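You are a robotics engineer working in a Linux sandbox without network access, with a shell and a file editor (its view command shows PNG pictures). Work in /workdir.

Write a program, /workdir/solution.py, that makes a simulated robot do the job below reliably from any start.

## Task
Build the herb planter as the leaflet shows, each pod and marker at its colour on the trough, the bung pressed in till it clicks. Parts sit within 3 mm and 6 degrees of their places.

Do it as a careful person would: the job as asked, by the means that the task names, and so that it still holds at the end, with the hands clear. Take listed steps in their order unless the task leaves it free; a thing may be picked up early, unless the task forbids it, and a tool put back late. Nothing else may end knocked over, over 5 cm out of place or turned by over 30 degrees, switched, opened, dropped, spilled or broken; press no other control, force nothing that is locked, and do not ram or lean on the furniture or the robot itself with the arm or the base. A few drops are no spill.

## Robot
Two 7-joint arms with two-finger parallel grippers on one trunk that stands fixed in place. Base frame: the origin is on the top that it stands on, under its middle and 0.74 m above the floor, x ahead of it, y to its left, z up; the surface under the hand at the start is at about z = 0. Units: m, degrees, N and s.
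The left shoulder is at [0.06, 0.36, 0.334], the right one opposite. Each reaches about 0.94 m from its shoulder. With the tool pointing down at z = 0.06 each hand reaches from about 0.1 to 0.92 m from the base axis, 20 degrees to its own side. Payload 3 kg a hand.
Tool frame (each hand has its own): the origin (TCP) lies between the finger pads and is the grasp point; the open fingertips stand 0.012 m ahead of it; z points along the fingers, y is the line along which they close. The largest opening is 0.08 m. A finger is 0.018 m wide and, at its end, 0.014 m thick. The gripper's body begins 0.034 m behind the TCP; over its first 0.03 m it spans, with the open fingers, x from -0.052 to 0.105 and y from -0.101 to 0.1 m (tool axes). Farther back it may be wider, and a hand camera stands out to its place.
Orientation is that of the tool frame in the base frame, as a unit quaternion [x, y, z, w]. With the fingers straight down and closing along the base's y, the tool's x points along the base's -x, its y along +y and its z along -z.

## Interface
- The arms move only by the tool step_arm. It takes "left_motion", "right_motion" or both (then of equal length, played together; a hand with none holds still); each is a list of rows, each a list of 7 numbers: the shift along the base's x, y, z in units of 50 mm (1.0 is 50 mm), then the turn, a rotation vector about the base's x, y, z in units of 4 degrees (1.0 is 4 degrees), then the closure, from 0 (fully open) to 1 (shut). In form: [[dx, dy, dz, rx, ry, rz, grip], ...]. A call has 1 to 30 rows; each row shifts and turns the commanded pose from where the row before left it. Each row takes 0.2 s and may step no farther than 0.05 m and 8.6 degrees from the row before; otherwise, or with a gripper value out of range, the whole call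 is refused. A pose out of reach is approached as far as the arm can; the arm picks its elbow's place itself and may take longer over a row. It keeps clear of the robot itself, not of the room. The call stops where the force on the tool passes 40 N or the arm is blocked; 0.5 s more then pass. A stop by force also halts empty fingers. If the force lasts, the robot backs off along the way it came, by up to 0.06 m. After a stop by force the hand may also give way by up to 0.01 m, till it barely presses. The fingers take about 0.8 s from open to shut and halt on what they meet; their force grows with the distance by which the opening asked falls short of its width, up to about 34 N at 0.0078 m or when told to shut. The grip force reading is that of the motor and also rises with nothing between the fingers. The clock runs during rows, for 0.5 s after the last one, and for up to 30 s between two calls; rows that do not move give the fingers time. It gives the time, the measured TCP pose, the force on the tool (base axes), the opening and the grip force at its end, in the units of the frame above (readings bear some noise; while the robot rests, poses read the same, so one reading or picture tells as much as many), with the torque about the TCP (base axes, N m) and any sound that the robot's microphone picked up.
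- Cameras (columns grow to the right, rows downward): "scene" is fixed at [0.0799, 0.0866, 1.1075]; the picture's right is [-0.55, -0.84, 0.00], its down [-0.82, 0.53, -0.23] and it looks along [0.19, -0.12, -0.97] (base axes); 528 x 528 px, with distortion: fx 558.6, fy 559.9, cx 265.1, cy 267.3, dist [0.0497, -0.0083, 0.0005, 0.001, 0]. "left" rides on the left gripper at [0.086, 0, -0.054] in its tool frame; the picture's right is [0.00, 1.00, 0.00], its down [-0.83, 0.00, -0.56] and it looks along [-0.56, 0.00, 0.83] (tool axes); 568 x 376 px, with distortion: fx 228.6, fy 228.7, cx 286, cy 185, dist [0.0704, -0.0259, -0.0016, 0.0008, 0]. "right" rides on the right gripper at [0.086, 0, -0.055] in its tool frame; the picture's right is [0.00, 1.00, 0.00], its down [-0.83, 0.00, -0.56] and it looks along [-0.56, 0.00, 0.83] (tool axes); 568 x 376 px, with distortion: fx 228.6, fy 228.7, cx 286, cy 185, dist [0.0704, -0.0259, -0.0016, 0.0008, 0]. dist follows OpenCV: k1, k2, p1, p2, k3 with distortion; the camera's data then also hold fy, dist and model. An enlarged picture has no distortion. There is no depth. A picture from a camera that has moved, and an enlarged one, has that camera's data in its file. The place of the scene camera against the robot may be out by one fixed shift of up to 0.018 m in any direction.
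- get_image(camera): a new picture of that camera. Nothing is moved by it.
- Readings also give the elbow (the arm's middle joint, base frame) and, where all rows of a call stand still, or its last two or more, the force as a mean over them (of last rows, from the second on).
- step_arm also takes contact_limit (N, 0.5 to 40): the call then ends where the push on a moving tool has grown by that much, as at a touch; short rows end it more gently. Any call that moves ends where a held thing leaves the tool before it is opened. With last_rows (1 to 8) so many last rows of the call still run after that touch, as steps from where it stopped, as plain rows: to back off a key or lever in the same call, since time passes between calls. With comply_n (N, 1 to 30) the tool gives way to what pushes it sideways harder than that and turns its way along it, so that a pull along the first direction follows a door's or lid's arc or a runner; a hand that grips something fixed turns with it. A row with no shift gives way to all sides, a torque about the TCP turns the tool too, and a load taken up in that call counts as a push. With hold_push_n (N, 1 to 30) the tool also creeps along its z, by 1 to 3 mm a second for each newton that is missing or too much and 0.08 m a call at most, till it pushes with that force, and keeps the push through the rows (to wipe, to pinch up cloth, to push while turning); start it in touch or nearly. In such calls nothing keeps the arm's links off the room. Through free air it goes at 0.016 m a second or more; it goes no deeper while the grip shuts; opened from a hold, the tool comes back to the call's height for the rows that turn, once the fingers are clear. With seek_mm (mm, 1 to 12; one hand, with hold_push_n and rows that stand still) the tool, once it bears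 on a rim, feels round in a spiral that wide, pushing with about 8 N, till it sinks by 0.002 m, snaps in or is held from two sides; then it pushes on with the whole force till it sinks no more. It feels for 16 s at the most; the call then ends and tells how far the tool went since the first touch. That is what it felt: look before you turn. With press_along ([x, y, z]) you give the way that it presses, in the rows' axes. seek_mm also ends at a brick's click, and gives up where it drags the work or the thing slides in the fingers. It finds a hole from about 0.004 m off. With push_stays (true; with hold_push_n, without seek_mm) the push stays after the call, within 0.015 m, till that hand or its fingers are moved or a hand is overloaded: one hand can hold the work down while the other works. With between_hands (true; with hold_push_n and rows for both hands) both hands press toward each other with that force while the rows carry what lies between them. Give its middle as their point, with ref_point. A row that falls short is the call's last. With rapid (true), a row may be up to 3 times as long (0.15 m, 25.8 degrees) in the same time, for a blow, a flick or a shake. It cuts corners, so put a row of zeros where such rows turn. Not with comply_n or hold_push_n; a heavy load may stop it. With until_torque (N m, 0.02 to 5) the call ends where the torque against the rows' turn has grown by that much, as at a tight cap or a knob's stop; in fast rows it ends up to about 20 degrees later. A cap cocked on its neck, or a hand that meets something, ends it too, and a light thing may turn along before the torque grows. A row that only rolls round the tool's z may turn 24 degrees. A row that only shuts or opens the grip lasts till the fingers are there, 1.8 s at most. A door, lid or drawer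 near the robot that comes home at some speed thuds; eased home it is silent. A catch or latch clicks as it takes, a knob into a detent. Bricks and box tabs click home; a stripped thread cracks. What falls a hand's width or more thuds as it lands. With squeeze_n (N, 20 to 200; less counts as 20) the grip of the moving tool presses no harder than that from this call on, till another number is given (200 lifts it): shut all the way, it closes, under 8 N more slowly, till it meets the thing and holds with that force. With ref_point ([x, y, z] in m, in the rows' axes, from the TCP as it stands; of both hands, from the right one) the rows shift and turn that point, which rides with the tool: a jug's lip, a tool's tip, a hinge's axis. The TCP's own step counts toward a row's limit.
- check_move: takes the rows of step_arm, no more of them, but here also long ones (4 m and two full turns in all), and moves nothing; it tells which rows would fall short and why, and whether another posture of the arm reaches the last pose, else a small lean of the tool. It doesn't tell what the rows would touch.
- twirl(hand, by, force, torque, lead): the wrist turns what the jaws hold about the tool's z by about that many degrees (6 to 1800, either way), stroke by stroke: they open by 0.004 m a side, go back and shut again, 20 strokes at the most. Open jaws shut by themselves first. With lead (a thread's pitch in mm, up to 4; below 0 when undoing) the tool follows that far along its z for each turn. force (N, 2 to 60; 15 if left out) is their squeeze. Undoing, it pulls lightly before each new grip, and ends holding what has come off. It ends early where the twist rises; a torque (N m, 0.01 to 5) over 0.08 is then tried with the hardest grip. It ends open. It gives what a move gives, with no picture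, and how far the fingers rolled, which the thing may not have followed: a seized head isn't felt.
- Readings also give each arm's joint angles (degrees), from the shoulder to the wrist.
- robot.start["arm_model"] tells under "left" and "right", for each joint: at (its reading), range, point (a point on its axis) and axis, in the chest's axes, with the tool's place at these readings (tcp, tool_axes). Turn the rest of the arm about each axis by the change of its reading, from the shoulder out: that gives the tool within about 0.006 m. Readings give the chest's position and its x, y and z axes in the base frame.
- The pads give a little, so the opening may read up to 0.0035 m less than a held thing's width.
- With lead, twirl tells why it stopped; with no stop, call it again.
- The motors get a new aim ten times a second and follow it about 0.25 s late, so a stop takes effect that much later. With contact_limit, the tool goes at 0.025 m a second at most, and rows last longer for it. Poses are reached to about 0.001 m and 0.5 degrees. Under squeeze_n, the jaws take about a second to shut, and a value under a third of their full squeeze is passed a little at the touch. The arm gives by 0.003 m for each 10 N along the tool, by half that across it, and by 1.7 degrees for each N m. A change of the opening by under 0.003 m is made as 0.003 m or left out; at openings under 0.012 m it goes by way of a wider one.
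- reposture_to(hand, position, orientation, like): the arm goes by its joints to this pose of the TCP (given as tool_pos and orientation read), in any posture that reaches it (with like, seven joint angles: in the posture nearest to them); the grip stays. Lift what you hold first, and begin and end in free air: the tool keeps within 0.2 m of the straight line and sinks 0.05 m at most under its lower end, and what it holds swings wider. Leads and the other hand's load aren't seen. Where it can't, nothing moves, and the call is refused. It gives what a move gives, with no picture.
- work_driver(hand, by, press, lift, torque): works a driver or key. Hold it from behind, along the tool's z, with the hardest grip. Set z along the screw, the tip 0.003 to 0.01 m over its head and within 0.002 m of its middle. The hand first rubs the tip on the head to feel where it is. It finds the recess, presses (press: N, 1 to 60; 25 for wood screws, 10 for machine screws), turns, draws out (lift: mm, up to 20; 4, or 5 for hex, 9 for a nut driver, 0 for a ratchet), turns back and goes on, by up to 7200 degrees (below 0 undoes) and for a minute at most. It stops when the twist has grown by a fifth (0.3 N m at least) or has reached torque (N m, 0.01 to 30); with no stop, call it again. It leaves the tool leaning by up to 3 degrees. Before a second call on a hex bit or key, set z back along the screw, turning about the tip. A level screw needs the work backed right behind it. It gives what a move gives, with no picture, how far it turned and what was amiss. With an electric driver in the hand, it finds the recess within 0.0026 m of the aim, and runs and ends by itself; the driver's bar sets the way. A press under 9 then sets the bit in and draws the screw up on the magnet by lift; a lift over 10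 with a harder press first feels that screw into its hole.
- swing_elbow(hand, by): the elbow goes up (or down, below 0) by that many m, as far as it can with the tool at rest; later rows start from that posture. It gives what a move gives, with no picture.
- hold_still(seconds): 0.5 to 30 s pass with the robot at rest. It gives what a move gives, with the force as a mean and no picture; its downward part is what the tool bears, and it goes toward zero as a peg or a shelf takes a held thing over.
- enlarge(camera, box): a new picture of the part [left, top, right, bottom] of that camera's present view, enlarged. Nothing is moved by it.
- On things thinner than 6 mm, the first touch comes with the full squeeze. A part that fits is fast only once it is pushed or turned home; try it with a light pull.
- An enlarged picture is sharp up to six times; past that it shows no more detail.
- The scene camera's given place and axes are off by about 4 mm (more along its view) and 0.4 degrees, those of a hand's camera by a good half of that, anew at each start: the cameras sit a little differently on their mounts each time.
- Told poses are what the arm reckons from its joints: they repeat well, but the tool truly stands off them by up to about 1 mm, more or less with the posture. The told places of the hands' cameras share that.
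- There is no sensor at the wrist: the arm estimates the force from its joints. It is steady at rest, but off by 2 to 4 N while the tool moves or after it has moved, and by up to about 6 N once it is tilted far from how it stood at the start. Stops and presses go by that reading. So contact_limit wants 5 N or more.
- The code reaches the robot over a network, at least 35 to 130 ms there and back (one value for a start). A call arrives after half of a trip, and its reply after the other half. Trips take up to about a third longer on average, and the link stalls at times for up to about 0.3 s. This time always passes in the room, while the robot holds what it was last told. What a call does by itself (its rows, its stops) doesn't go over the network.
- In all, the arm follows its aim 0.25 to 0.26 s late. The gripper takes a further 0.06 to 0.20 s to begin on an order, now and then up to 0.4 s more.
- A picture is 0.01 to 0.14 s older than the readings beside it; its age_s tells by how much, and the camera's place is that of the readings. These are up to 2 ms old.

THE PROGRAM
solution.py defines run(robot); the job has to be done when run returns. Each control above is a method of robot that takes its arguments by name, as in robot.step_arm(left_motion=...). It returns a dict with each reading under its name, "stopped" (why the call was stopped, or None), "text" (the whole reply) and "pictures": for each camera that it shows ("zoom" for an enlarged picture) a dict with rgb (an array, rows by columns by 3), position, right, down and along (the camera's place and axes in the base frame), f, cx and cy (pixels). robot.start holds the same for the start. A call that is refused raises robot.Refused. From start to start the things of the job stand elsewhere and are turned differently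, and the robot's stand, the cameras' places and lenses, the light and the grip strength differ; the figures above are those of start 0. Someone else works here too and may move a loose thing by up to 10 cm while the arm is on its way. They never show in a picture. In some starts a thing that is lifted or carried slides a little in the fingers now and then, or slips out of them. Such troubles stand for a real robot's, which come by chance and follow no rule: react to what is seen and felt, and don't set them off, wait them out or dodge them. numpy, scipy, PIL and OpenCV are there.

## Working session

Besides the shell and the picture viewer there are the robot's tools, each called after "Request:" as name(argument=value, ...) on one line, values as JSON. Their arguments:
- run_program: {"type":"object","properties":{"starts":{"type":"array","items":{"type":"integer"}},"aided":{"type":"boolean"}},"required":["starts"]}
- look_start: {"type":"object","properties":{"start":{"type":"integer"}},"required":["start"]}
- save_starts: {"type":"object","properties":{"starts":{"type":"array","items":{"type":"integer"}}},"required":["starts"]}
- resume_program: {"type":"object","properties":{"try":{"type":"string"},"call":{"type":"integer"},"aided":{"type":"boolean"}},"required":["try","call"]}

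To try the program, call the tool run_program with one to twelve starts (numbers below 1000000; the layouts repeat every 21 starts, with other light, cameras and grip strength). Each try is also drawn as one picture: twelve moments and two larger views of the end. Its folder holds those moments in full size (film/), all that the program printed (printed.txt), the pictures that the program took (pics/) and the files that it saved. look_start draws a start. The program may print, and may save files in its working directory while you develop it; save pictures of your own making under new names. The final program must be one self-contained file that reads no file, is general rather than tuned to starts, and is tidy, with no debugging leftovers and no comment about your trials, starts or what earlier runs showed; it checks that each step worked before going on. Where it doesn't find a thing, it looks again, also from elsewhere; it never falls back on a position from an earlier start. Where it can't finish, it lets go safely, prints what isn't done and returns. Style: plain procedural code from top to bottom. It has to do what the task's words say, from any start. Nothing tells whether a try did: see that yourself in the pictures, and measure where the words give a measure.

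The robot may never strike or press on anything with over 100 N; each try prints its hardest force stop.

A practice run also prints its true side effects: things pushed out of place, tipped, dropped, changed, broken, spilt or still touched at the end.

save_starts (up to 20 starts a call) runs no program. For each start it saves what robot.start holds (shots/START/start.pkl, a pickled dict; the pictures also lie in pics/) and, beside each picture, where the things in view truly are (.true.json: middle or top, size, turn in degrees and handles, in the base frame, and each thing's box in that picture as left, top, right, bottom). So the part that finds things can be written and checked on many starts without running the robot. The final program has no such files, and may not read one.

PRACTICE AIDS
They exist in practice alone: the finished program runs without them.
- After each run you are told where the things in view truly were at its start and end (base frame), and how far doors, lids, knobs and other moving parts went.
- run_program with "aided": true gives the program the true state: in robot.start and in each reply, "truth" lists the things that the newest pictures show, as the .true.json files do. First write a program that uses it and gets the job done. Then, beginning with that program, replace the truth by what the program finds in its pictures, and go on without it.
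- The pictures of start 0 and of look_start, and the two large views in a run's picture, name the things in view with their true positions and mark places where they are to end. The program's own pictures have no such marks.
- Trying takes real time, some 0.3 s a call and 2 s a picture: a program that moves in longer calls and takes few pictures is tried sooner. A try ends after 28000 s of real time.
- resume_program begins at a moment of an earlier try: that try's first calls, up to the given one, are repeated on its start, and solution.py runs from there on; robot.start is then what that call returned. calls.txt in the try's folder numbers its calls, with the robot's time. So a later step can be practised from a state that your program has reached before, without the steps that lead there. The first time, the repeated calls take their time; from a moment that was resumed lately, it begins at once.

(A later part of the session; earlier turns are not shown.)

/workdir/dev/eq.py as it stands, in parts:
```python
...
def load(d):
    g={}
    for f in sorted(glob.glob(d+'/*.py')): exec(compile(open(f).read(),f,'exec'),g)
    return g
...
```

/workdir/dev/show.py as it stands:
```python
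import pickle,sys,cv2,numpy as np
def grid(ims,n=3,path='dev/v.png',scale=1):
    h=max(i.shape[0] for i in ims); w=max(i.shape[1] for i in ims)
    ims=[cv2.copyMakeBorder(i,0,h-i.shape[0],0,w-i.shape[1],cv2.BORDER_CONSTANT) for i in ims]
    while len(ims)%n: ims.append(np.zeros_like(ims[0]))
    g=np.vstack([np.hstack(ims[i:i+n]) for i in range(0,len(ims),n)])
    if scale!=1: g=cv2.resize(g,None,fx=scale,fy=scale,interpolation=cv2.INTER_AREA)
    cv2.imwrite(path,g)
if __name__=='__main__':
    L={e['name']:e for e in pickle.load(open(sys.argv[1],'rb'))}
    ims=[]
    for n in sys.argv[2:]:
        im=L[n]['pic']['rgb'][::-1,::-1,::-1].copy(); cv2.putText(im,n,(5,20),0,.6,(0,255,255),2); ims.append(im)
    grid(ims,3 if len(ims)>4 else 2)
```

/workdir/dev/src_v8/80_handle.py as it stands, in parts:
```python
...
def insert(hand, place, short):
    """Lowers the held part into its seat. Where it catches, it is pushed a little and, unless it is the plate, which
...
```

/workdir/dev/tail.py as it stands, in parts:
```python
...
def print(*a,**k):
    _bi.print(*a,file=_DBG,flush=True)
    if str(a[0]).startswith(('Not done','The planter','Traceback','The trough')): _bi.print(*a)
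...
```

View /workdir/runs/043_start130/film.png

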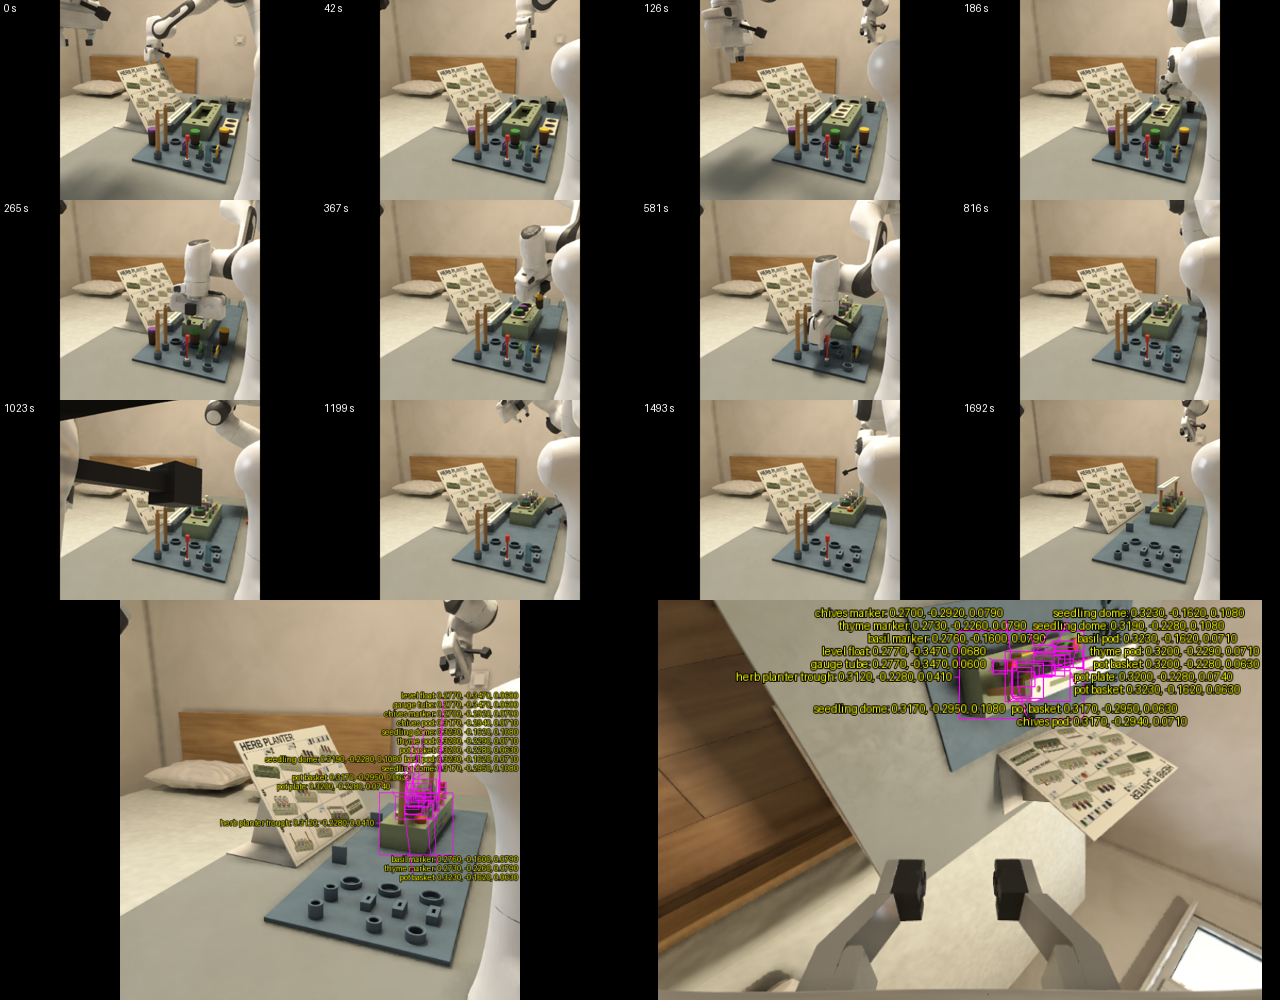

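```bash
cd /workdir; python3 - <<'E'
import glob,json,re
calls=[l.split() for l in open('runs/043_start130/calls.txt')]
calls=[c for c in calls if c and c[0].isdigit()]
pics=sorted(glob.glob('runs/043_start130/pics/*_zoom.json'),key=lambda f:int(f.split('/')[-1].split('_')[0]))
en=[c for c in calls if c[3]=='enlarge']
print(len(pics),len(en)); print(open(pics[0]).read()[:600])
for k,(p,c) in enumerate(zip(pics,en)):
    if float(c[1])>600:
        d=json.load(open(p)); d=d.get('camera',d) if isinstance(d.get('camera'),dict) else d
        print(k,'call',c[0],c[1],[round(1000*x) for x in d['position']],[round(x,2) for x in d['along']],end=' | ' if k%2 else '\n')
E
grep -E "Setback|bung" runs/034_start46/debug.txt | cut -c1-140
```

```text
188 188
{"position": [0.2881, -0.0898, 0.4978], "right": [-0.0056, 1.0, 0.0015], "down": [0.9498, 0.0049, 0.313], "along": [0.313, 0.0031, -0.9498], "f": 353.6, "cx": 427.7, "cy": 276.1, "age_s": 0.038}
98 call 300 602.4 [183, -80, 194] [0.56, -0.0, -0.83]
99 call 305 630.8 [260, 210, 225] [-0.33, -0.0, -0.94] | 100 call 307 635.6 [262, 210, 150] [-0.33, -0.0, -0.94]
101 call 313 663.1 [265, 209, 231] [-0.33, -0.0, -0.94] | 102 call 315 667.9 [266, 210, 154] [-0.33, -0.0, -0.94]
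103 call 322 679.6 [378, 50, 230] [-0.31, 0.08, -0.95] | 104 call 323 679.6 [378, 50, 230] [-0.31, 0.08, -0.95]
105 call 325 683.1 [378, 50, 197] [-0.31, 0.08, -0.95] | 106 call 326 683.2 [378, 50, 197] [-0.31, 0.08, -0.95]
107 call 336 703.7 [220, 94, 180] [0.73, -0.2, -0.65] | 108 call 338 706.6 [221, 94, 147] [0.73, -0.2, -0.65]
109 call 345 718.2 [169, -145, 196] [0.76, -0.0, -0.65] | 110 call 346 718.3 [169, -145, 196] [0.76, -0.0, -0.65]
111 call 348 722.5 [170, -145, 146] [0.75, 0.0, -0.66] | 112 call 349 722.6 [170, -145, 146] [0.75, 0.0, -0.66]
113 call 351 724.7 [170, -145, 146] [0.75, 0.0, -0.66] | 114 call 352 724.8 [170, -145, 146] [0.75, 0.0, -0.66]
115 call 356 733.9 [170, -144, 173] [0.75, -0.0, -0.66] | 116 call 361 772.0 [201, -183, 125] [-0.7, -0.52, -0.49]
117 call 367 810.9 [146, -146, 129] [-0.24, -0.87, -0.44] | 118 call 369 815.7 [146, -146, 54] [-0.24, -0.87, -0.44]
119 call 377 833.9 [117, -220, 368] [-0.0, 0.15, -0.99] | 120 call 378 834.0 [117, -220, 368] [-0.0, 0.15, -0.99]
121 call 392 861.8 [-153, -191, 306] [0.83, -0.18, -0.53] | 122 call 393 861.8 [-153, -191, 306] [0.83, -0.18, -0.53]
123 call 398 879.1 [169, -116, 136] [-0.64, -0.64, -0.42] | 124 call 403 890.1 [47, -236, 217] [0.22, 0.14, -0.96]
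125 call 408 928.7 [81, -126, 140] [-0.21, -0.81, -0.55] | 126 call 410 933.5 [83, -125, 65] [-0.21, -0.81, -0.55]
127 call 439 1001.4 [-190, -189, 305] [0.83, -0.18, -0.52] | 128 call 440 1001.4 [-190, -189, 305] [0.83, -0.18, -0.52]
129 call 445 1015.8 [61, -198, 160] [0.56, 0.12, -0.82] | 130 call 453 1033.6 [119, -102, 147] [-0.0, -0.71, -0.7]
131 call 459 1066.2 [77, -102, 169] [0.28, -0.54, -0.79] | 132 call 461 1071.0 [77, -103, 94] [0.28, -0.54, -0.79]
133 call 487 1133.9 [345, -412, 216] [0.0, 0.14, -0.99] | 134 call 501 1164.8 [426, -405, 179] [-0.52, 0.31, -0.8]
135 call 521 1211.5 [121, -189, 369] [-0.0, 0.31, -0.95] | 136 call 522 1211.5 [121, -189, 369] [-0.0, 0.31, -0.95]
137 call 527 1217.2 [20, -160, 406] [0.47, 0.0, -0.88] | 138 call 528 1217.2 [20, -160, 406] [0.47, 0.0, -0.88]
139 call 533 1230.5 [59, -165, 160] [0.58, 0.0, -0.82] | 140 call 543 1250.6 [136, -81, 147] [-0.15, -0.69, -0.7]
141 call 551 1272.0 [96, -177, 213] [-0.06, -0.04, -1.0] | 142 call 553 1279.3 [92, -179, 136] [-0.01, -0.0, -1.0]
143 call 562 1303.6 [302, 139, 172] [-0.26, -0.97, -0.06] | 144 call 565 1310.4 [289, -91, 498] [0.31, 0.0, -0.95]
145 call 566 1310.4 [289, -91, 498] [0.31, 0.0, -0.95] | 146 call 570 1326.9 [316, -9, 172] [-0.3, -0.95, -0.06]
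147 call 572 1328.8 [316, -9, 119] [-0.3, -0.95, -0.06] | 148 call 574 1333.3 [318, -8, 59] [-0.3, -0.95, -0.04]
149 call 605 1426.8 [286, 219, 228] [-0.53, 0.4, -0.75] | 150 call 607 1431.6 [288, 218, 152] [-0.53, 0.4, -0.75]
151 call 613 1442.9 [306, -53, 227] [0.0, 0.67, -0.75] | 152 call 615 1449.0 [307, -52, 133] [-0.0, 0.66, -0.75]
153 call 625 1471.0 [367, 102, 240] [-0.4, -0.4, -0.83] | 154 call 627 1476.0 [368, 103, 162] [-0.4, -0.4, -0.83]
155 call 635 1490.0 [358, -326, 234] [-0.55, -0.12, -0.83] | 156 call 636 1490.1 [358, -326, 234] [-0.55, -0.12, -0.83]
157 call 638 1493.5 [360, -328, 206] [-0.55, -0.12, -0.83] | 158 call 639 1493.6 [360, -328, 206] [-0.55, -0.12, -0.83]
159 call 643 1504.6 [361, -327, 185] [-0.55, -0.12, -0.83] | 160 call 648 1520.8 [226, 296, 289] [0.19, -0.07, -0.98]
161 call 650 1525.6 [224, 295, 215] [0.19, -0.07, -0.98] | 162 call 657 1539.1 [228, -371, 316] [0.18, 0.1, -0.98]
163 call 658 1539.1 [228, -371, 316] [0.18, 0.1, -0.98] | 164 call 660 1542.6 [226, -372, 288] [0.17, 0.09, -0.98]
165 call 661 1542.7 [226, -372, 288] [0.17, 0.09, -0.98] | 166 call 666 1556.0 [226, -372, 238] [0.17, 0.09, -0.98]
167 call 670 1567.2 [306, 242, 323] [0.42, -0.17, -0.89] | 168 call 672 1572.7 [306, 240, 247] [0.42, -0.17, -0.89]
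169 call 679 1586.9 [388, -378, 316] [-0.45, 0.02, -0.89] | 170 call 680 1586.9 [388, -378, 316] [-0.45, 0.02, -0.89]
171 call 682 1590.1 [391, -378, 289] [-0.45, 0.02, -0.89] | 172 call 683 1590.1 [391, -378, 289] [-0.45, 0.02, -0.89]
173 call 687 1601.2 [392, -378, 278] [-0.45, 0.02, -0.89] | 174 call 692 1609.3 [304, 300, 322] [0.43, -0.13, -0.89]
175 call 694 1614.9 [304, 298, 247] [0.43, -0.13, -0.89] | 176 call 701 1628.9 [261, -37, 316] [0.38, -0.24, -0.89]
177 call 702 1628.9 [261, -37, 316] [0.38, -0.24, -0.89] | 178 call 704 1632.1 [260, -37, 290] [0.38, -0.24, -0.89]
179 call 705 1632.2 [260, -37, 290] [0.38, -0.24, -0.89] | 180 call 709 1643.5 [259, -38, 279] [0.38, -0.24, -0.89]
181 call 714 1650.2 [424, 127, 171] [0.0, -0.56, -0.83] | 182 call 716 1653.3 [424, 127, 138] [0.0, -0.56, -0.83]
183 call 725 1668.0 [271, -17, 281] [-0.02, -0.56, -0.83] | 184 call 727 1669.8 [326, -20, 282] [-0.02, -0.56, -0.83]
185 call 729 1672.8 [328, -21, 259] [-0.02, -0.55, -0.83] | 186 call 733 1681.0 [328, -21, 280] [-0.02, -0.56, -0.83]
187 call 736 1685.7 [75, -224, 571] [0.71, -0.0, -0.71] |     plate 0.64 | basket 0.45 | basket 0.40 | basket 0.38 | green pod 0.48 | purple pod 0.51 | yellow pod 0.61 | dome 0.45 | dome 0.43 t16 | 
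Setback: the basket is not where it was.
Setback: the right hand was held up on its way down.
[ 751 127] == bung: left cost 71 lean 30 yaw 82 at [ 117. -250.   21.  180.   22.] STAGE (28s)
[ 821 131] == bung: right cost 27 lean 45 yaw 150 at [ 339. -354.   25.   90.   60.]  (1s)
Setback: the bung stuck 7 mm short of its seat.
Setback: the trough was not where it had been.
Setback: the bung stuck 8 mm short of its seat.
[ 975 157] == bung: left cost 14 lean 0 yaw 150 at [ 289. -359.   11.    0.   -0.]  (1s)
Setback: the trough was not where it had been.
```

```bash
cd /workdir; sed -n '459,522p' runs/043_start130/calls.txt | awk '{printf "%s %s %s | ", $1,$2,substr($4,1,4)}'; python3 - <<'E'
import glob,cv2,sys
sys.path.insert(0,'dev')
from show import grid
P=sorted(glob.glob('runs/043_start130/pics/*_zoom.png'),key=lambda f:int(f.split('/')[-1].split('_')[0]))
ims=[]
for k in (116,118,119,125,126,129,132,133,134,135,143,144):
    im=cv2.imread(P[k])[::-1,::-1].copy(); cv2.putText(im,str(k),(5,22),0,.8,(0,255,255),2); ims.append(im)
grid(ims,3)
E
```

```text
459 1066.2 enla | 460 1071.0 step | 461 1071.0 enla | 462 1074.1 step | 463 1076.6 step | 464 1078.6 step | 465 1081.2 step | 466 1086.3 step | 467 1087.7 step | 468 1089.3 step | 469 1090.8 step | 470 1095.4 step | 471 1097.1 step | 472 1102.4 repo | 473 1103.7 repo | 474 1106.1 repo | 475 1108.8 repo | 476 1110.8 repo | 477 1111.8 repo | 478 1114.0 step | 479 1115.1 step | 480 1116.6 step | 481 1124.6 repo | 482 1126.5 step | 483 1127.8 step | 484 1128.6 repo | 485 1133.1 repo | 486 1133.9 step | 487 1133.9 enla | 488 1136.9 step | 489 1138.4 step | 490 1146.0 repo | 491 1147.5 repo | 492 1148.5 repo | 493 1150.6 step | 494 1152.5 step | 495 1154.7 step | 496 1157.9 repo | 497 1161.0 repo | 498 1162.0 repo | 499 1164.0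 repo | 500 1164.7 step | 501 1164.8 enla | 502 1168.1 step | 503 1169.7 step | 504 1174.1 repo | 505 1175.1 repo | 506 1177.2 step | 507 1179.5 step | 508 1181.3 step | 509 1183.9 step | 510 1187.3 repo | 511 1188.9 repo | 512 1189.7 step | 513 1196.2 step | 514 1199.0 step | 515 1200.8 step | 516 1203.3 step | 517 1206.1 repo | 518 1208.2 repo | 519 1210.7 repo | 520 1211.4 step | 521 1211.5 enla | 522 1211.5 enla | 
```

View /workdir/dev/v.png

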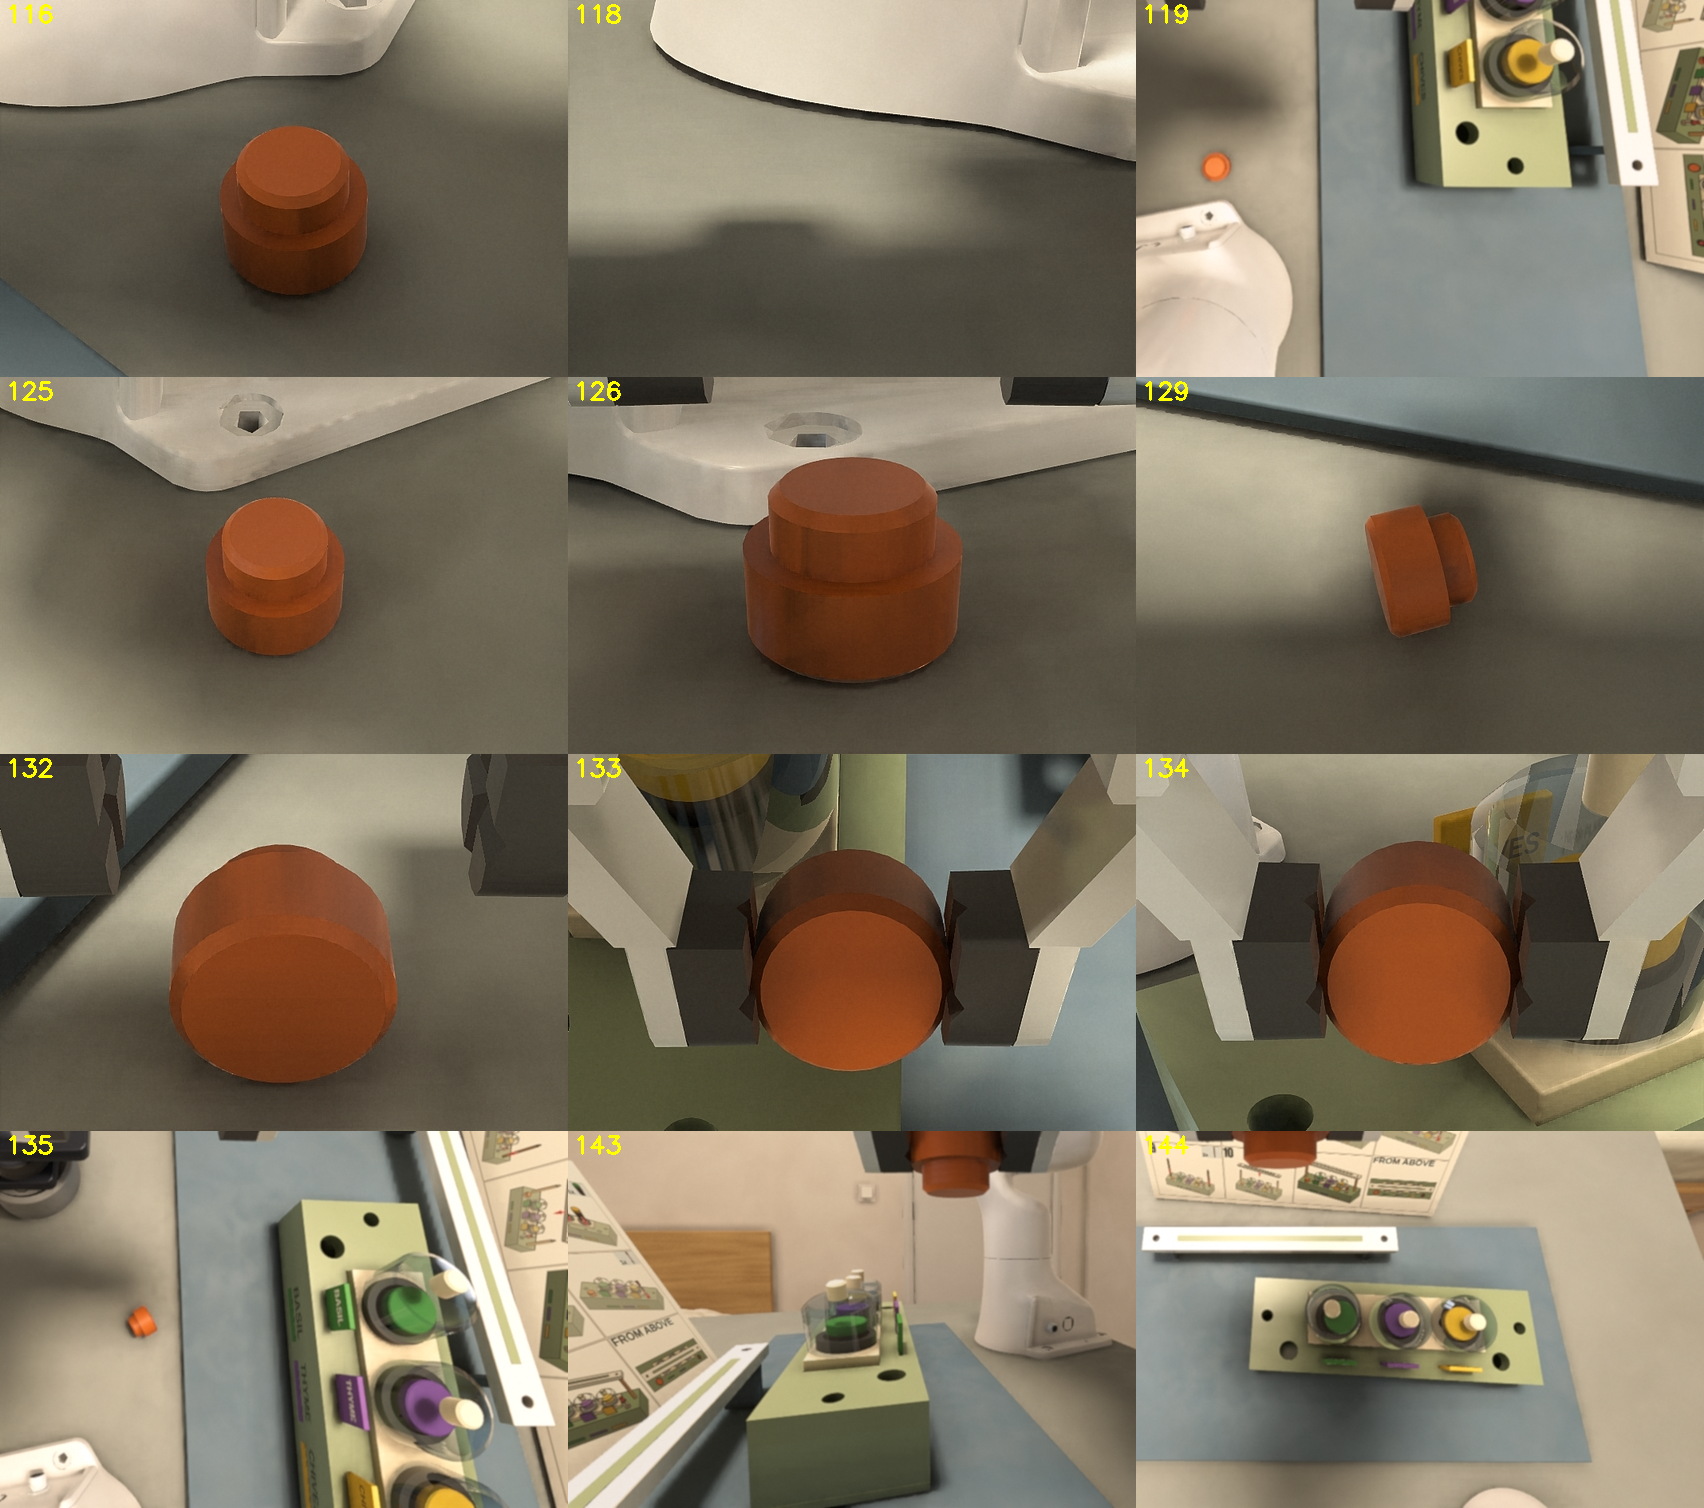

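```bash
cd /workdir && md5sum solution.py dev/final_v8.py && ls runs | tail -15 && cat dev/stub.py && sed -n 455,510p runs/043_start130/calls.txt | cut -c1-220
```

```text
bb626a836627fd1302a5b3ae1753c503  solution.py
bb626a836627fd1302a5b3ae1753c503  dev/final_v8.py
042_start121
042_start122
042_start123
043_start124
043_start125
043_start126
043_start127
043_start128
043_start129
043_start130
043_start131
043_start132
043_start133
043_start134
043_start135
def run(robot):
    print('\n'.join(l for l in robot.start['text'].splitlines() if not l.startswith(('right', 'chest', 'left_joint', 'left_elbow', 'left joints'))))
455 1062.5 s reposture_to
456 1063.5 s reposture_to
457 1065.4 s step_arm
458 1066.1 s step_arm
459 1066.2 s enlarge
460 1071.0 s step_arm
461 1071.0 s enlarge
462 1074.1 s step_arm
463 1076.6 s step_arm
464 1078.6 s step_arm
465 1081.2 s step_arm
466 1086.3 s step_arm
467 1087.7 s step_arm
468 1089.3 s step_arm
469 1090.8 s step_arm
470 1095.4 s step_arm
471 1097.1 s step_arm
472 1102.4 s reposture_to
473 1103.7 s reposture_to
474 1106.1 s reposture_to
475 1108.8 s reposture_to
476 1110.8 s reposture_to
477 1111.8 s reposture_to
478 1114.0 s step_arm
479 1115.1 s step_arm
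480 1116.6 s step_arm
481 1124.6 s reposture_to
482 1126.5 s step_arm
483 1127.8 s step_arm
484 1128.6 s reposture_to
485 1133.1 s reposture_to
486 1133.9 s step_arm
487 1133.9 s enlarge
488 1136.9 s step_arm
489 1138.4 s step_arm
490 1146.0 s reposture_to
491 1147.5 s reposture_to
492 1148.5 s reposture_to
493 1150.6 s step_arm
494 1152.5 s step_arm
495 1154.7 s step_arm
496 1157.9 s reposture_to
497 1161.0 s reposture_to
498 1162.0 s reposture_to
499 1164.0 s reposture_to
500 1164.7 s step_arm
501 1164.8 s enlarge
502 1168.1 s step_arm
503 1169.7 s step_arm
504 1174.1 s reposture_to
505 1175.1 s reposture_to
506 1177.2 s step_arm
507 1179.5 s step_arm
508 1181.3 s step_arm
509 1183.9 s step_arm
510 1187.3 s reposture_to
```

```bash
cd /workdir && cat src/40_move.py && cat src/32_clear.py
```

```text
# ---------------------------------------------------------------- moving

def note(reply):
    if 'left_tool_pos' in reply:
        now['readings'] = reply
        now['seen tool'] = {}
        now['heard'] += str(reply.get('heard', ''))
    return reply


def reading(hand, name):
    return np.array(now['readings'][hand + '_' + name], float)


def joints_of(hand):
    return reading(hand, 'joint angles')


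def opening_of(hand):
    return 1000 * float(reading(hand, 'opening'))


def tool_of(hand):
    """The tool's pose; a picture taken since the last move tells it more finely than the readings."""
    if hand in now['seen tool']:
        return now['seen tool'][hand]
    return frame(1000 * reading(hand, 'tool_pos') + now['tool offset'][hand],
                 Rotation.from_quat(reading(hand, 'orientation')).as_matrix())


def aim_of(hand):
    """The commanded pose, round which the tool scatters by some tenths of a mm and up to half a degree."""
    return shifted(now['aim'][hand], now['tool offset'][hand])


def check_held(hand, stopped):
    """Makes sure by the opening that a hand still has its part, if any. What has fallen near the trough may have
    knocked the parts that stand out of it, so these have to be checked again."""
    part = now['held'][hand]
    if part is None:
        return
    if 'left the tool' in (stopped or ''):
        note(now['robot'].hold_still(seconds=1.5))
    part['pose'] = tool_of(hand) @ part['in hand']
    if opening_of(hand) < part['width'] - (2 if part['width'] < 16 else part['width'] / 2):
        now['held'][hand] = None
        if distance(placed(now['trough'], TROUGH_WALLS), box_of(part) * [1, 1, 0]).min() < 40:
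            for other in now['parts']:
                other['checked'] &= family(other['kind']) not in ('dome', 'marker', 'float', 'post')
        lose(part, 'has slipped out of the fingers')


def play(hand, rows, **options):
    """Runs rows of shifts and turns and keeps track of the commanded pose; gives the reason for a stop."""
    rows = np.array(rows, float)
    rows[:, :3] = np.diff(rows[:, :3].cumsum(0).round(1), axis=0, prepend=0)
    for batch in np.split(rows, range(30, len(rows), 30)):
        motion = [[*(row[:3] / 50).tolist(), *(row[3:] / 4).tolist(), now['closure'][hand]] for row in batch]
        stopped = note(now['robot'].step_arm(**{hand + '_motion': motion}, **options))['stopped']
        path = [now['aim'][hand]]
        for step in np.repeat(batch / 8, 8, axis=0):
            path.append(frame(path[-1][:3, 3] + step[:3], turn(step[3:]) @ path[-1][:3, :3]))
        reached = shifted(tool_of(hand), -now['tool offset'][hand])
        nearest = min(path, key=lambda pose: np.linalg.norm((pose - reached)[:3, 3]))
        gave_way = 'measured' in (stopped or '') or 'hold_push_n' in options
        astray = gave_way or np.linalg.norm((nearest - reached)[:3, 3]) > 2
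        now['aim'][hand] = reached if astray else nearest if stopped else path[-1]
        check_held(hand, stopped)
        if stopped:
            return stopped
    return None


def rows_to(start, end, stride):
    step = np.concatenate([end[:3, 3] - start[:3, 3], turn_between(start, end)])
    count = int(np.ceil(max(1, np.linalg.norm(step[:3]) / stride, np.linalg.norm(step[3:]) / 5)))
    return [step / count] * count


def set_jaws(hand, opening, **options):
    now['closure'][hand] = float(np.clip(1 - opening / 80, 0, 1))
    return play(hand, [np.zeros(6)] * (5 if opening else 7), **options)


def scene_for(hand, other=None):
    """What a moving arm has to reckon with."""
    part = now['held'][hand]
    load = None if part is None else load_balls(part['kind'], part['in hand'])
    balls = [PALM_BALLS, finger_balls(opening_of(hand))]
    return {'solids': solids_around(part) + FENCE + haunts(), 'load': load,
            'other': joints_of(OTHER[hand]) if other is None else other,
            'balls': np.vstack(balls + ([] if load is None else [load]))}


def glide(hand, tools):
    """Takes the tool through some poses by rows."""
    stops = [now['aim'][hand], *tools]
    play(hand, [row for start, end in zip(stops, stops[1:]) for row in rows_to(start, end, 30)] + [np.zeros(6)] * 2)


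def reposture(hand, joints):
    """Asks the robot to go to a posture by its joints; tells whether it agreed to."""
    pose = tool_at(hand, joints)
    try:
        reply = note(now['robot'].reposture_to(hand=hand, position=(pose[:3, 3] / 1000).tolist(), like=joints.tolist(),
                                               orientation=Rotation.from_matrix(pose[:3, :3]).as_quat().tolist()))
    except now['robot'].Refused:
        return False
    now['aim'][hand] = shifted(tool_of(hand), -now['tool offset'][hand]) if reply['stopped'] else pose
    check_held(hand, reply['stopped'])
    return True


def swing(hand, joints, splits=5):
    """Goes to a posture in legs short enough for the tool to stay near a straight line and for the robot to agree;
    the shortest go by rows. Tells whether the arm got there."""
    start = joints_of(hand)
    tools = tool_at(hand, joint_line(start, joints))
    places = tools[:, :3, 3]
    chord = places[0] + np.linspace(0, 1, len(places))[:, None] * (places[-1] - places[0])
    straight = np.linalg.norm(places - chord, axis=1).max() < 150 and places[:, 2].min() > places[[0, -1], 2].min() - 30
    if not (straight and reposture(hand, joints)):
        if splits and np.abs(joints - start).max() > 12:
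            return swing(hand, (start + joints) / 2, splits - 1) and swing(hand, joints, splits - 1)
        glide(hand, tools[::-3][::-1])
    elbows = link_frames(hand, [joints, joints_of(hand)])[2][:, :3, 3]
    return np.linalg.norm(tool_of(hand)[:3, 3] - places[-1]) < 6 and np.linalg.norm(elbows[0] - elbows[1]) < 90


def miss_cost(hand, tools):
    """High for tool poses near those at which a hand has failed before."""
    marks = np.array([(0, 0, -150), (60, 0, 0)])
    aparts = [np.linalg.norm(carry(tools, marks) - carry(tool, marks), axis=-1).max(-1) for tool in now['missed'][hand]]
    return sum(30 * np.maximum(0, 1 - apart / 50) for apart in aparts)


def travel(hand, joints):
    """Goes to a posture through free air; the other arm makes way where it has to."""
    if np.abs(joints - joints_of(hand)).max() < 1:
        return True
    scene = scene_for(hand)
    in_the_way = self_gap(hand, joint_line(joints_of(hand), joints)[::2], scene['other'], scene['load']).min() < 90
    if in_the_way and joints is not REST and np.abs(scene['other'] - REST).max() > 10:
        travel(OTHER[hand], REST)
        scene = scene_for(hand)
    route = joint_route(hand, joints_of(hand), joints, scene)
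    if route is not None and all(swing(hand, stop) for stop in route):
        return True
    now['missed'][hand].append(tool_at(hand, joints))
    return False


def best_posture(hand, poses, costs=None):
    """The handiest free posture that gives one of these tool poses, or None."""
    scene = scene_for(hand, other=REST)
    poses = np.array(poses)
    costs = np.zeros(len(poses)) if costs is None else np.array(costs, float)
    costs = costs + miss_cost(hand, poses)
    free = ball_gap(scene['solids'], poses, scene['balls']) > 17
    options = [(postures(hand, pose, np.arange(-197.0, 108, 8)), cost) for pose, cost in zip(poses[free], costs[free])]
    if not options:
        return None
    joints = np.concatenate([found for found, _ in options])
    costs = np.concatenate([np.full(len(found), cost) for found, cost in options])
    costs = costs + posture_cost(hand, joints) + np.abs(joints - joints_of(hand)).max(-1) / 60
    joints = joints[np.argsort(costs)][:400]
    joints = joints[joint_room(joints) > 4]
    if not len(joints):
        return None
    joints = joints[arm_gap(hand, joints, scene['solids'], REST, scene['load']) > 17]
    return joints[0] if len(joints) else None
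# ---------------------------------------------------------------- keeping clear

# Balls (x, y, z, radius) that fill the links, in the frames of link_frames.
LINK_BALLS = [
    [(0, 0, -170, 83), (0, 0, -130, 62), (0, -35, -65, 62), (0, -65, 0, 64), (0, 0, 0, 64), (0, 65, 0, 64)],
    [(0, 35, 65, 62), (0, 0, 125, 62), (0, 0, 185, 62), (20, 0, 240, 62), (55, 35, 285, 58), (82, 55, 316, 60)],
    [(0, -55, 0, 60), (-40, -35, 40, 58), (-82, 0, 100, 60), (-82, 0, 160, 60)],
    [(0, 45, -180, 48), (0, 80, -130, 35), (0, 88, -80, 38), (0, 82, 0, 52), (0, 30, 0, 54)],
    [(0, 0, 0, 52), (-44, 0, 0, 48), (-88, 0, -35, 48), (-88, 0, 10, 48), (-88, 0, 55, 46)],
    [(0, 0, -135, 46), (0, -65, -125, 26), (0, 60, -112, 14), (0, 88, -105, 16)],
]
BALL_LINK = np.concatenate([[link] * len(balls) for link, balls in enumerate(LINK_BALLS)])
BALL_RADII = np.concatenate(LINK_BALLS)[:, 3]
PALM_BALLS = np.array(
    [(x, y, -42, 8) for x in (-12, 0, 12) for y in np.linspace(-92, 92, 19)]
    + [(0, y, z, 21) for z in (-60, -82) for y in np.linspace(-81, 81, 11)]
    + [(x, y, -50, 6) for x in (-47, -36) for y in (-11, 0, 11)]
    + [(-41, y, z, 14) for y in (-5, 5) for z in (-62, -76)]
    + [(92, -8, -66, 20), (92, 8, -66, 20), (35, 0, -90, 9), (50, 0, -84, 9), (65, 0, -78, 9)], float)
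FINGER_BALLS = np.array(
    [(x, y, 9, 3) for x in (-4, 0, 4) for y in (3, 7, 11.5)]
    + [(x, y, z, 3) for x in (-6.5, 0, 6.5) for y in (3, 11.5) for z in (6, 0, -5)]
    + [(x, y, z, 4) for x in (-7, 0, 7) for y, z in ((15, -12), (21, -20), (22, -28))]
    + [(x, y, z, 4) for x in (-7, 7) for y, z in ((12, -13), (17, -24))], float)
HULL_BALLS = np.array([(0, y, z, 25) for z in (-57, -84) for y in np.linspace(-78, 78, 5)]
                      + [(92, 0, -66, 26), (-41, 0, -62, 18)]
                      + [(0, y, z, 11) for y in (-22, 22) for z in (2, -22)], float)


def finger_balls(opening):
    one = FINGER_BALLS + [0, opening / 2, 0, 0]
    return np.vstack([one, one * [1, -1, 1, 1]])


def ball_gap(solids, poses, balls, cap=40):
    """For each pose, the room between the balls that ride on it and the solids."""
    gaps = distance(solids, carry(poses, balls[:, :3]), cap + balls[:, 3].max()) - balls[:, 3]
    return np.minimum(gaps.min(-1), cap)


def arm_balls(hand, joints):
    frames = link_frames(hand, joints)
    centres = [carry(at, np.array(balls, float)[:, :3]) for at, balls in zip(frames, LINK_BALLS)]
    return np.concatenate(centres, -2), frames[-1]


def pair_gap(centres, radii, others, other_radii):
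    apart = np.linalg.norm(centres[..., :, None, :] - others[..., None, :, :], axis=-1)
    return (apart - radii[:, None] - other_radii).min((-1, -2))


def self_gap(hand, joints, other_joints, load=None):
    """For each posture, the room between the arm and the rest of the robot, less what the robot insists on."""
    centres, tools = arm_balls(hand, joints)
    others, other_tool = arm_balls(OTHER[hand], other_joints)
    others = np.vstack([others, carry(other_tool, HULL_BALLS[:, :3])])
    other_radii = np.concatenate([BALL_RADII, HULL_BALLS[:, 3] + 25])
    hull = HULL_BALLS if load is None else np.vstack([HULL_BALLS, load[::max(1, len(load) // 24)]])
    ends = np.concatenate([centres[:, BALL_LINK > 2], carry(tools, hull[:, :3])], 1)
    end_radii = np.concatenate([BALL_RADII[BALL_LINK > 2], hull[:, 3]])
    middle = (BALL_LINK == 1) | (BALL_LINK == 2)
    trunk = np.arange(len(BALL_LINK)) < 8
    return np.min([(distance(BODY, ends, 140) - end_radii).min(-1) - 4, pair_gap(ends, end_radii, others, other_radii),
                   pair_gap(centres[:, middle], BALL_RADII[middle], others, other_radii) - 15,
                   pair_gap(ends, end_radii, centres[:, trunk], BALL_RADII[trunk])], 0) - 12


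def arm_gap(hand, joints, solids, other_joints, load=None):
    """For each posture, the room between the arm's links and some solids or the rest of the robot."""
    moving = BALL_LINK > 0
    gap = (distance(solids, arm_balls(hand, joints)[0][:, moving], 110) - BALL_RADII[moving]).min(-1)
    return np.minimum(gap, self_gap(hand, joints, other_joints, load))


def posture_cost(hand, joints):
    """Low for a natural posture: elbow up, wrist not flipped, joints away from their ends."""
    elbow = link_frames(hand, joints)[2][..., 2, 3]
    room = np.minimum(joints - JOINT_LOW, JOINT_HIGH - joints)
    return ((np.maximum(0, 20 - room) ** 2).sum(-1) / 40 + np.maximum(0, 640 - elbow) / 30
            + np.abs(joints[..., [0, 2, 4]]).sum(-1) / 60 + np.maximum(0, 22 - joints[..., 3] + 30) / 3)


def joint_line(start, end):
    count = int(np.abs(end - start).sum() / 2.5) + 2
    return start + np.linspace(0, 1, count)[:, None] * (end - start)


def line_is_free(hand, start, end, scene, margin):
    """Whether the arm, with its hand and load, passes from one posture to another with this margin."""
    joints = joint_line(start, end)
    tools = tool_at(hand, joints)
    if ball_gap(scene['solids'], tools, scene['balls']).min() < margin:
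        return False
    return arm_gap(hand, joints[::2], scene['solids'], scene['other'], scene['load']).min() >= margin


def random_route(hand, start, end, scene, margin):
    """A route that is found by growing random trees of postures from both of its ends, or None."""
    chance = np.random.default_rng(0)
    trees = [[[start]], [[end]]]
    for count in range(300):
        tree, far_tree = trees[count % 2], trees[1 - count % 2]
        aim = start + chance.random() * (end - start) + chance.normal(0, 15 + count / 6, 7)
        aim = np.clip(aim, JOINT_LOW + 8, JOINT_HIGH - 8)
        branch = min(tree, key=lambda path: np.abs(path[-1] - aim).sum())
        if tool_at(hand, aim)[2, 3] > 700 or not line_is_free(hand, branch[-1], aim, scene, margin):
            continue
        tree.append(branch + [aim])
        for path in sorted(far_tree, key=lambda path: np.abs(path[-1] - aim).sum())[:3]:
            if line_is_free(hand, aim, path[-1], scene, margin):
                route = tree[-1] + path[::-1]
                return (route if count % 2 == 0 else route[::-1])[1:]
    return None


def joint_route(hand, start, end, scene):
    """Postures to pass through from start to end, or None."""
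    ends = np.array([start, end])
    room = min(ball_gap(scene['solids'], tool_at(hand, ends), scene['balls']).min(),
               arm_gap(hand, ends, scene['solids'], scene['other'], scene['load']).min())
    margin = min(14, room - 3)
    if line_is_free(hand, start, end, scene, margin):
        return [end]
    tools = tool_at(hand, ends)
    for height in tools[:, 2, 3].max() + np.array([30, 70, 120, 180]):
        tracks = [follow(hand, q, [shifted(tool, UP * (height - tool[2, 3]) * k / 4) for k in range(1, 5)])
                  for q, tool in zip(ends, tools)]
        stops = [track[-1] for track in tracks if track is not None]
        for middle in [[stop] for stop in stops] + [stops]:
            route = [start] + middle + [end]
            if all(line_is_free(hand, a, b, scene, margin) for a, b in zip(route, route[1:])):
                return route[1:]
    folded = [np.concatenate([q[:1], FOLDED[1:6], q[6:]]) for q in ends]
    for middle in ([(folded[0] + folded[1]) / 2], folded[:1], folded[1:], folded):
        route = [start] + middle + [end]
        if all(line_is_free(hand, a, b, scene, margin) for a, b in zip(route, route[1:])):
            return route[1:]
    return random_route(hand, start, end, scene, margin)
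```

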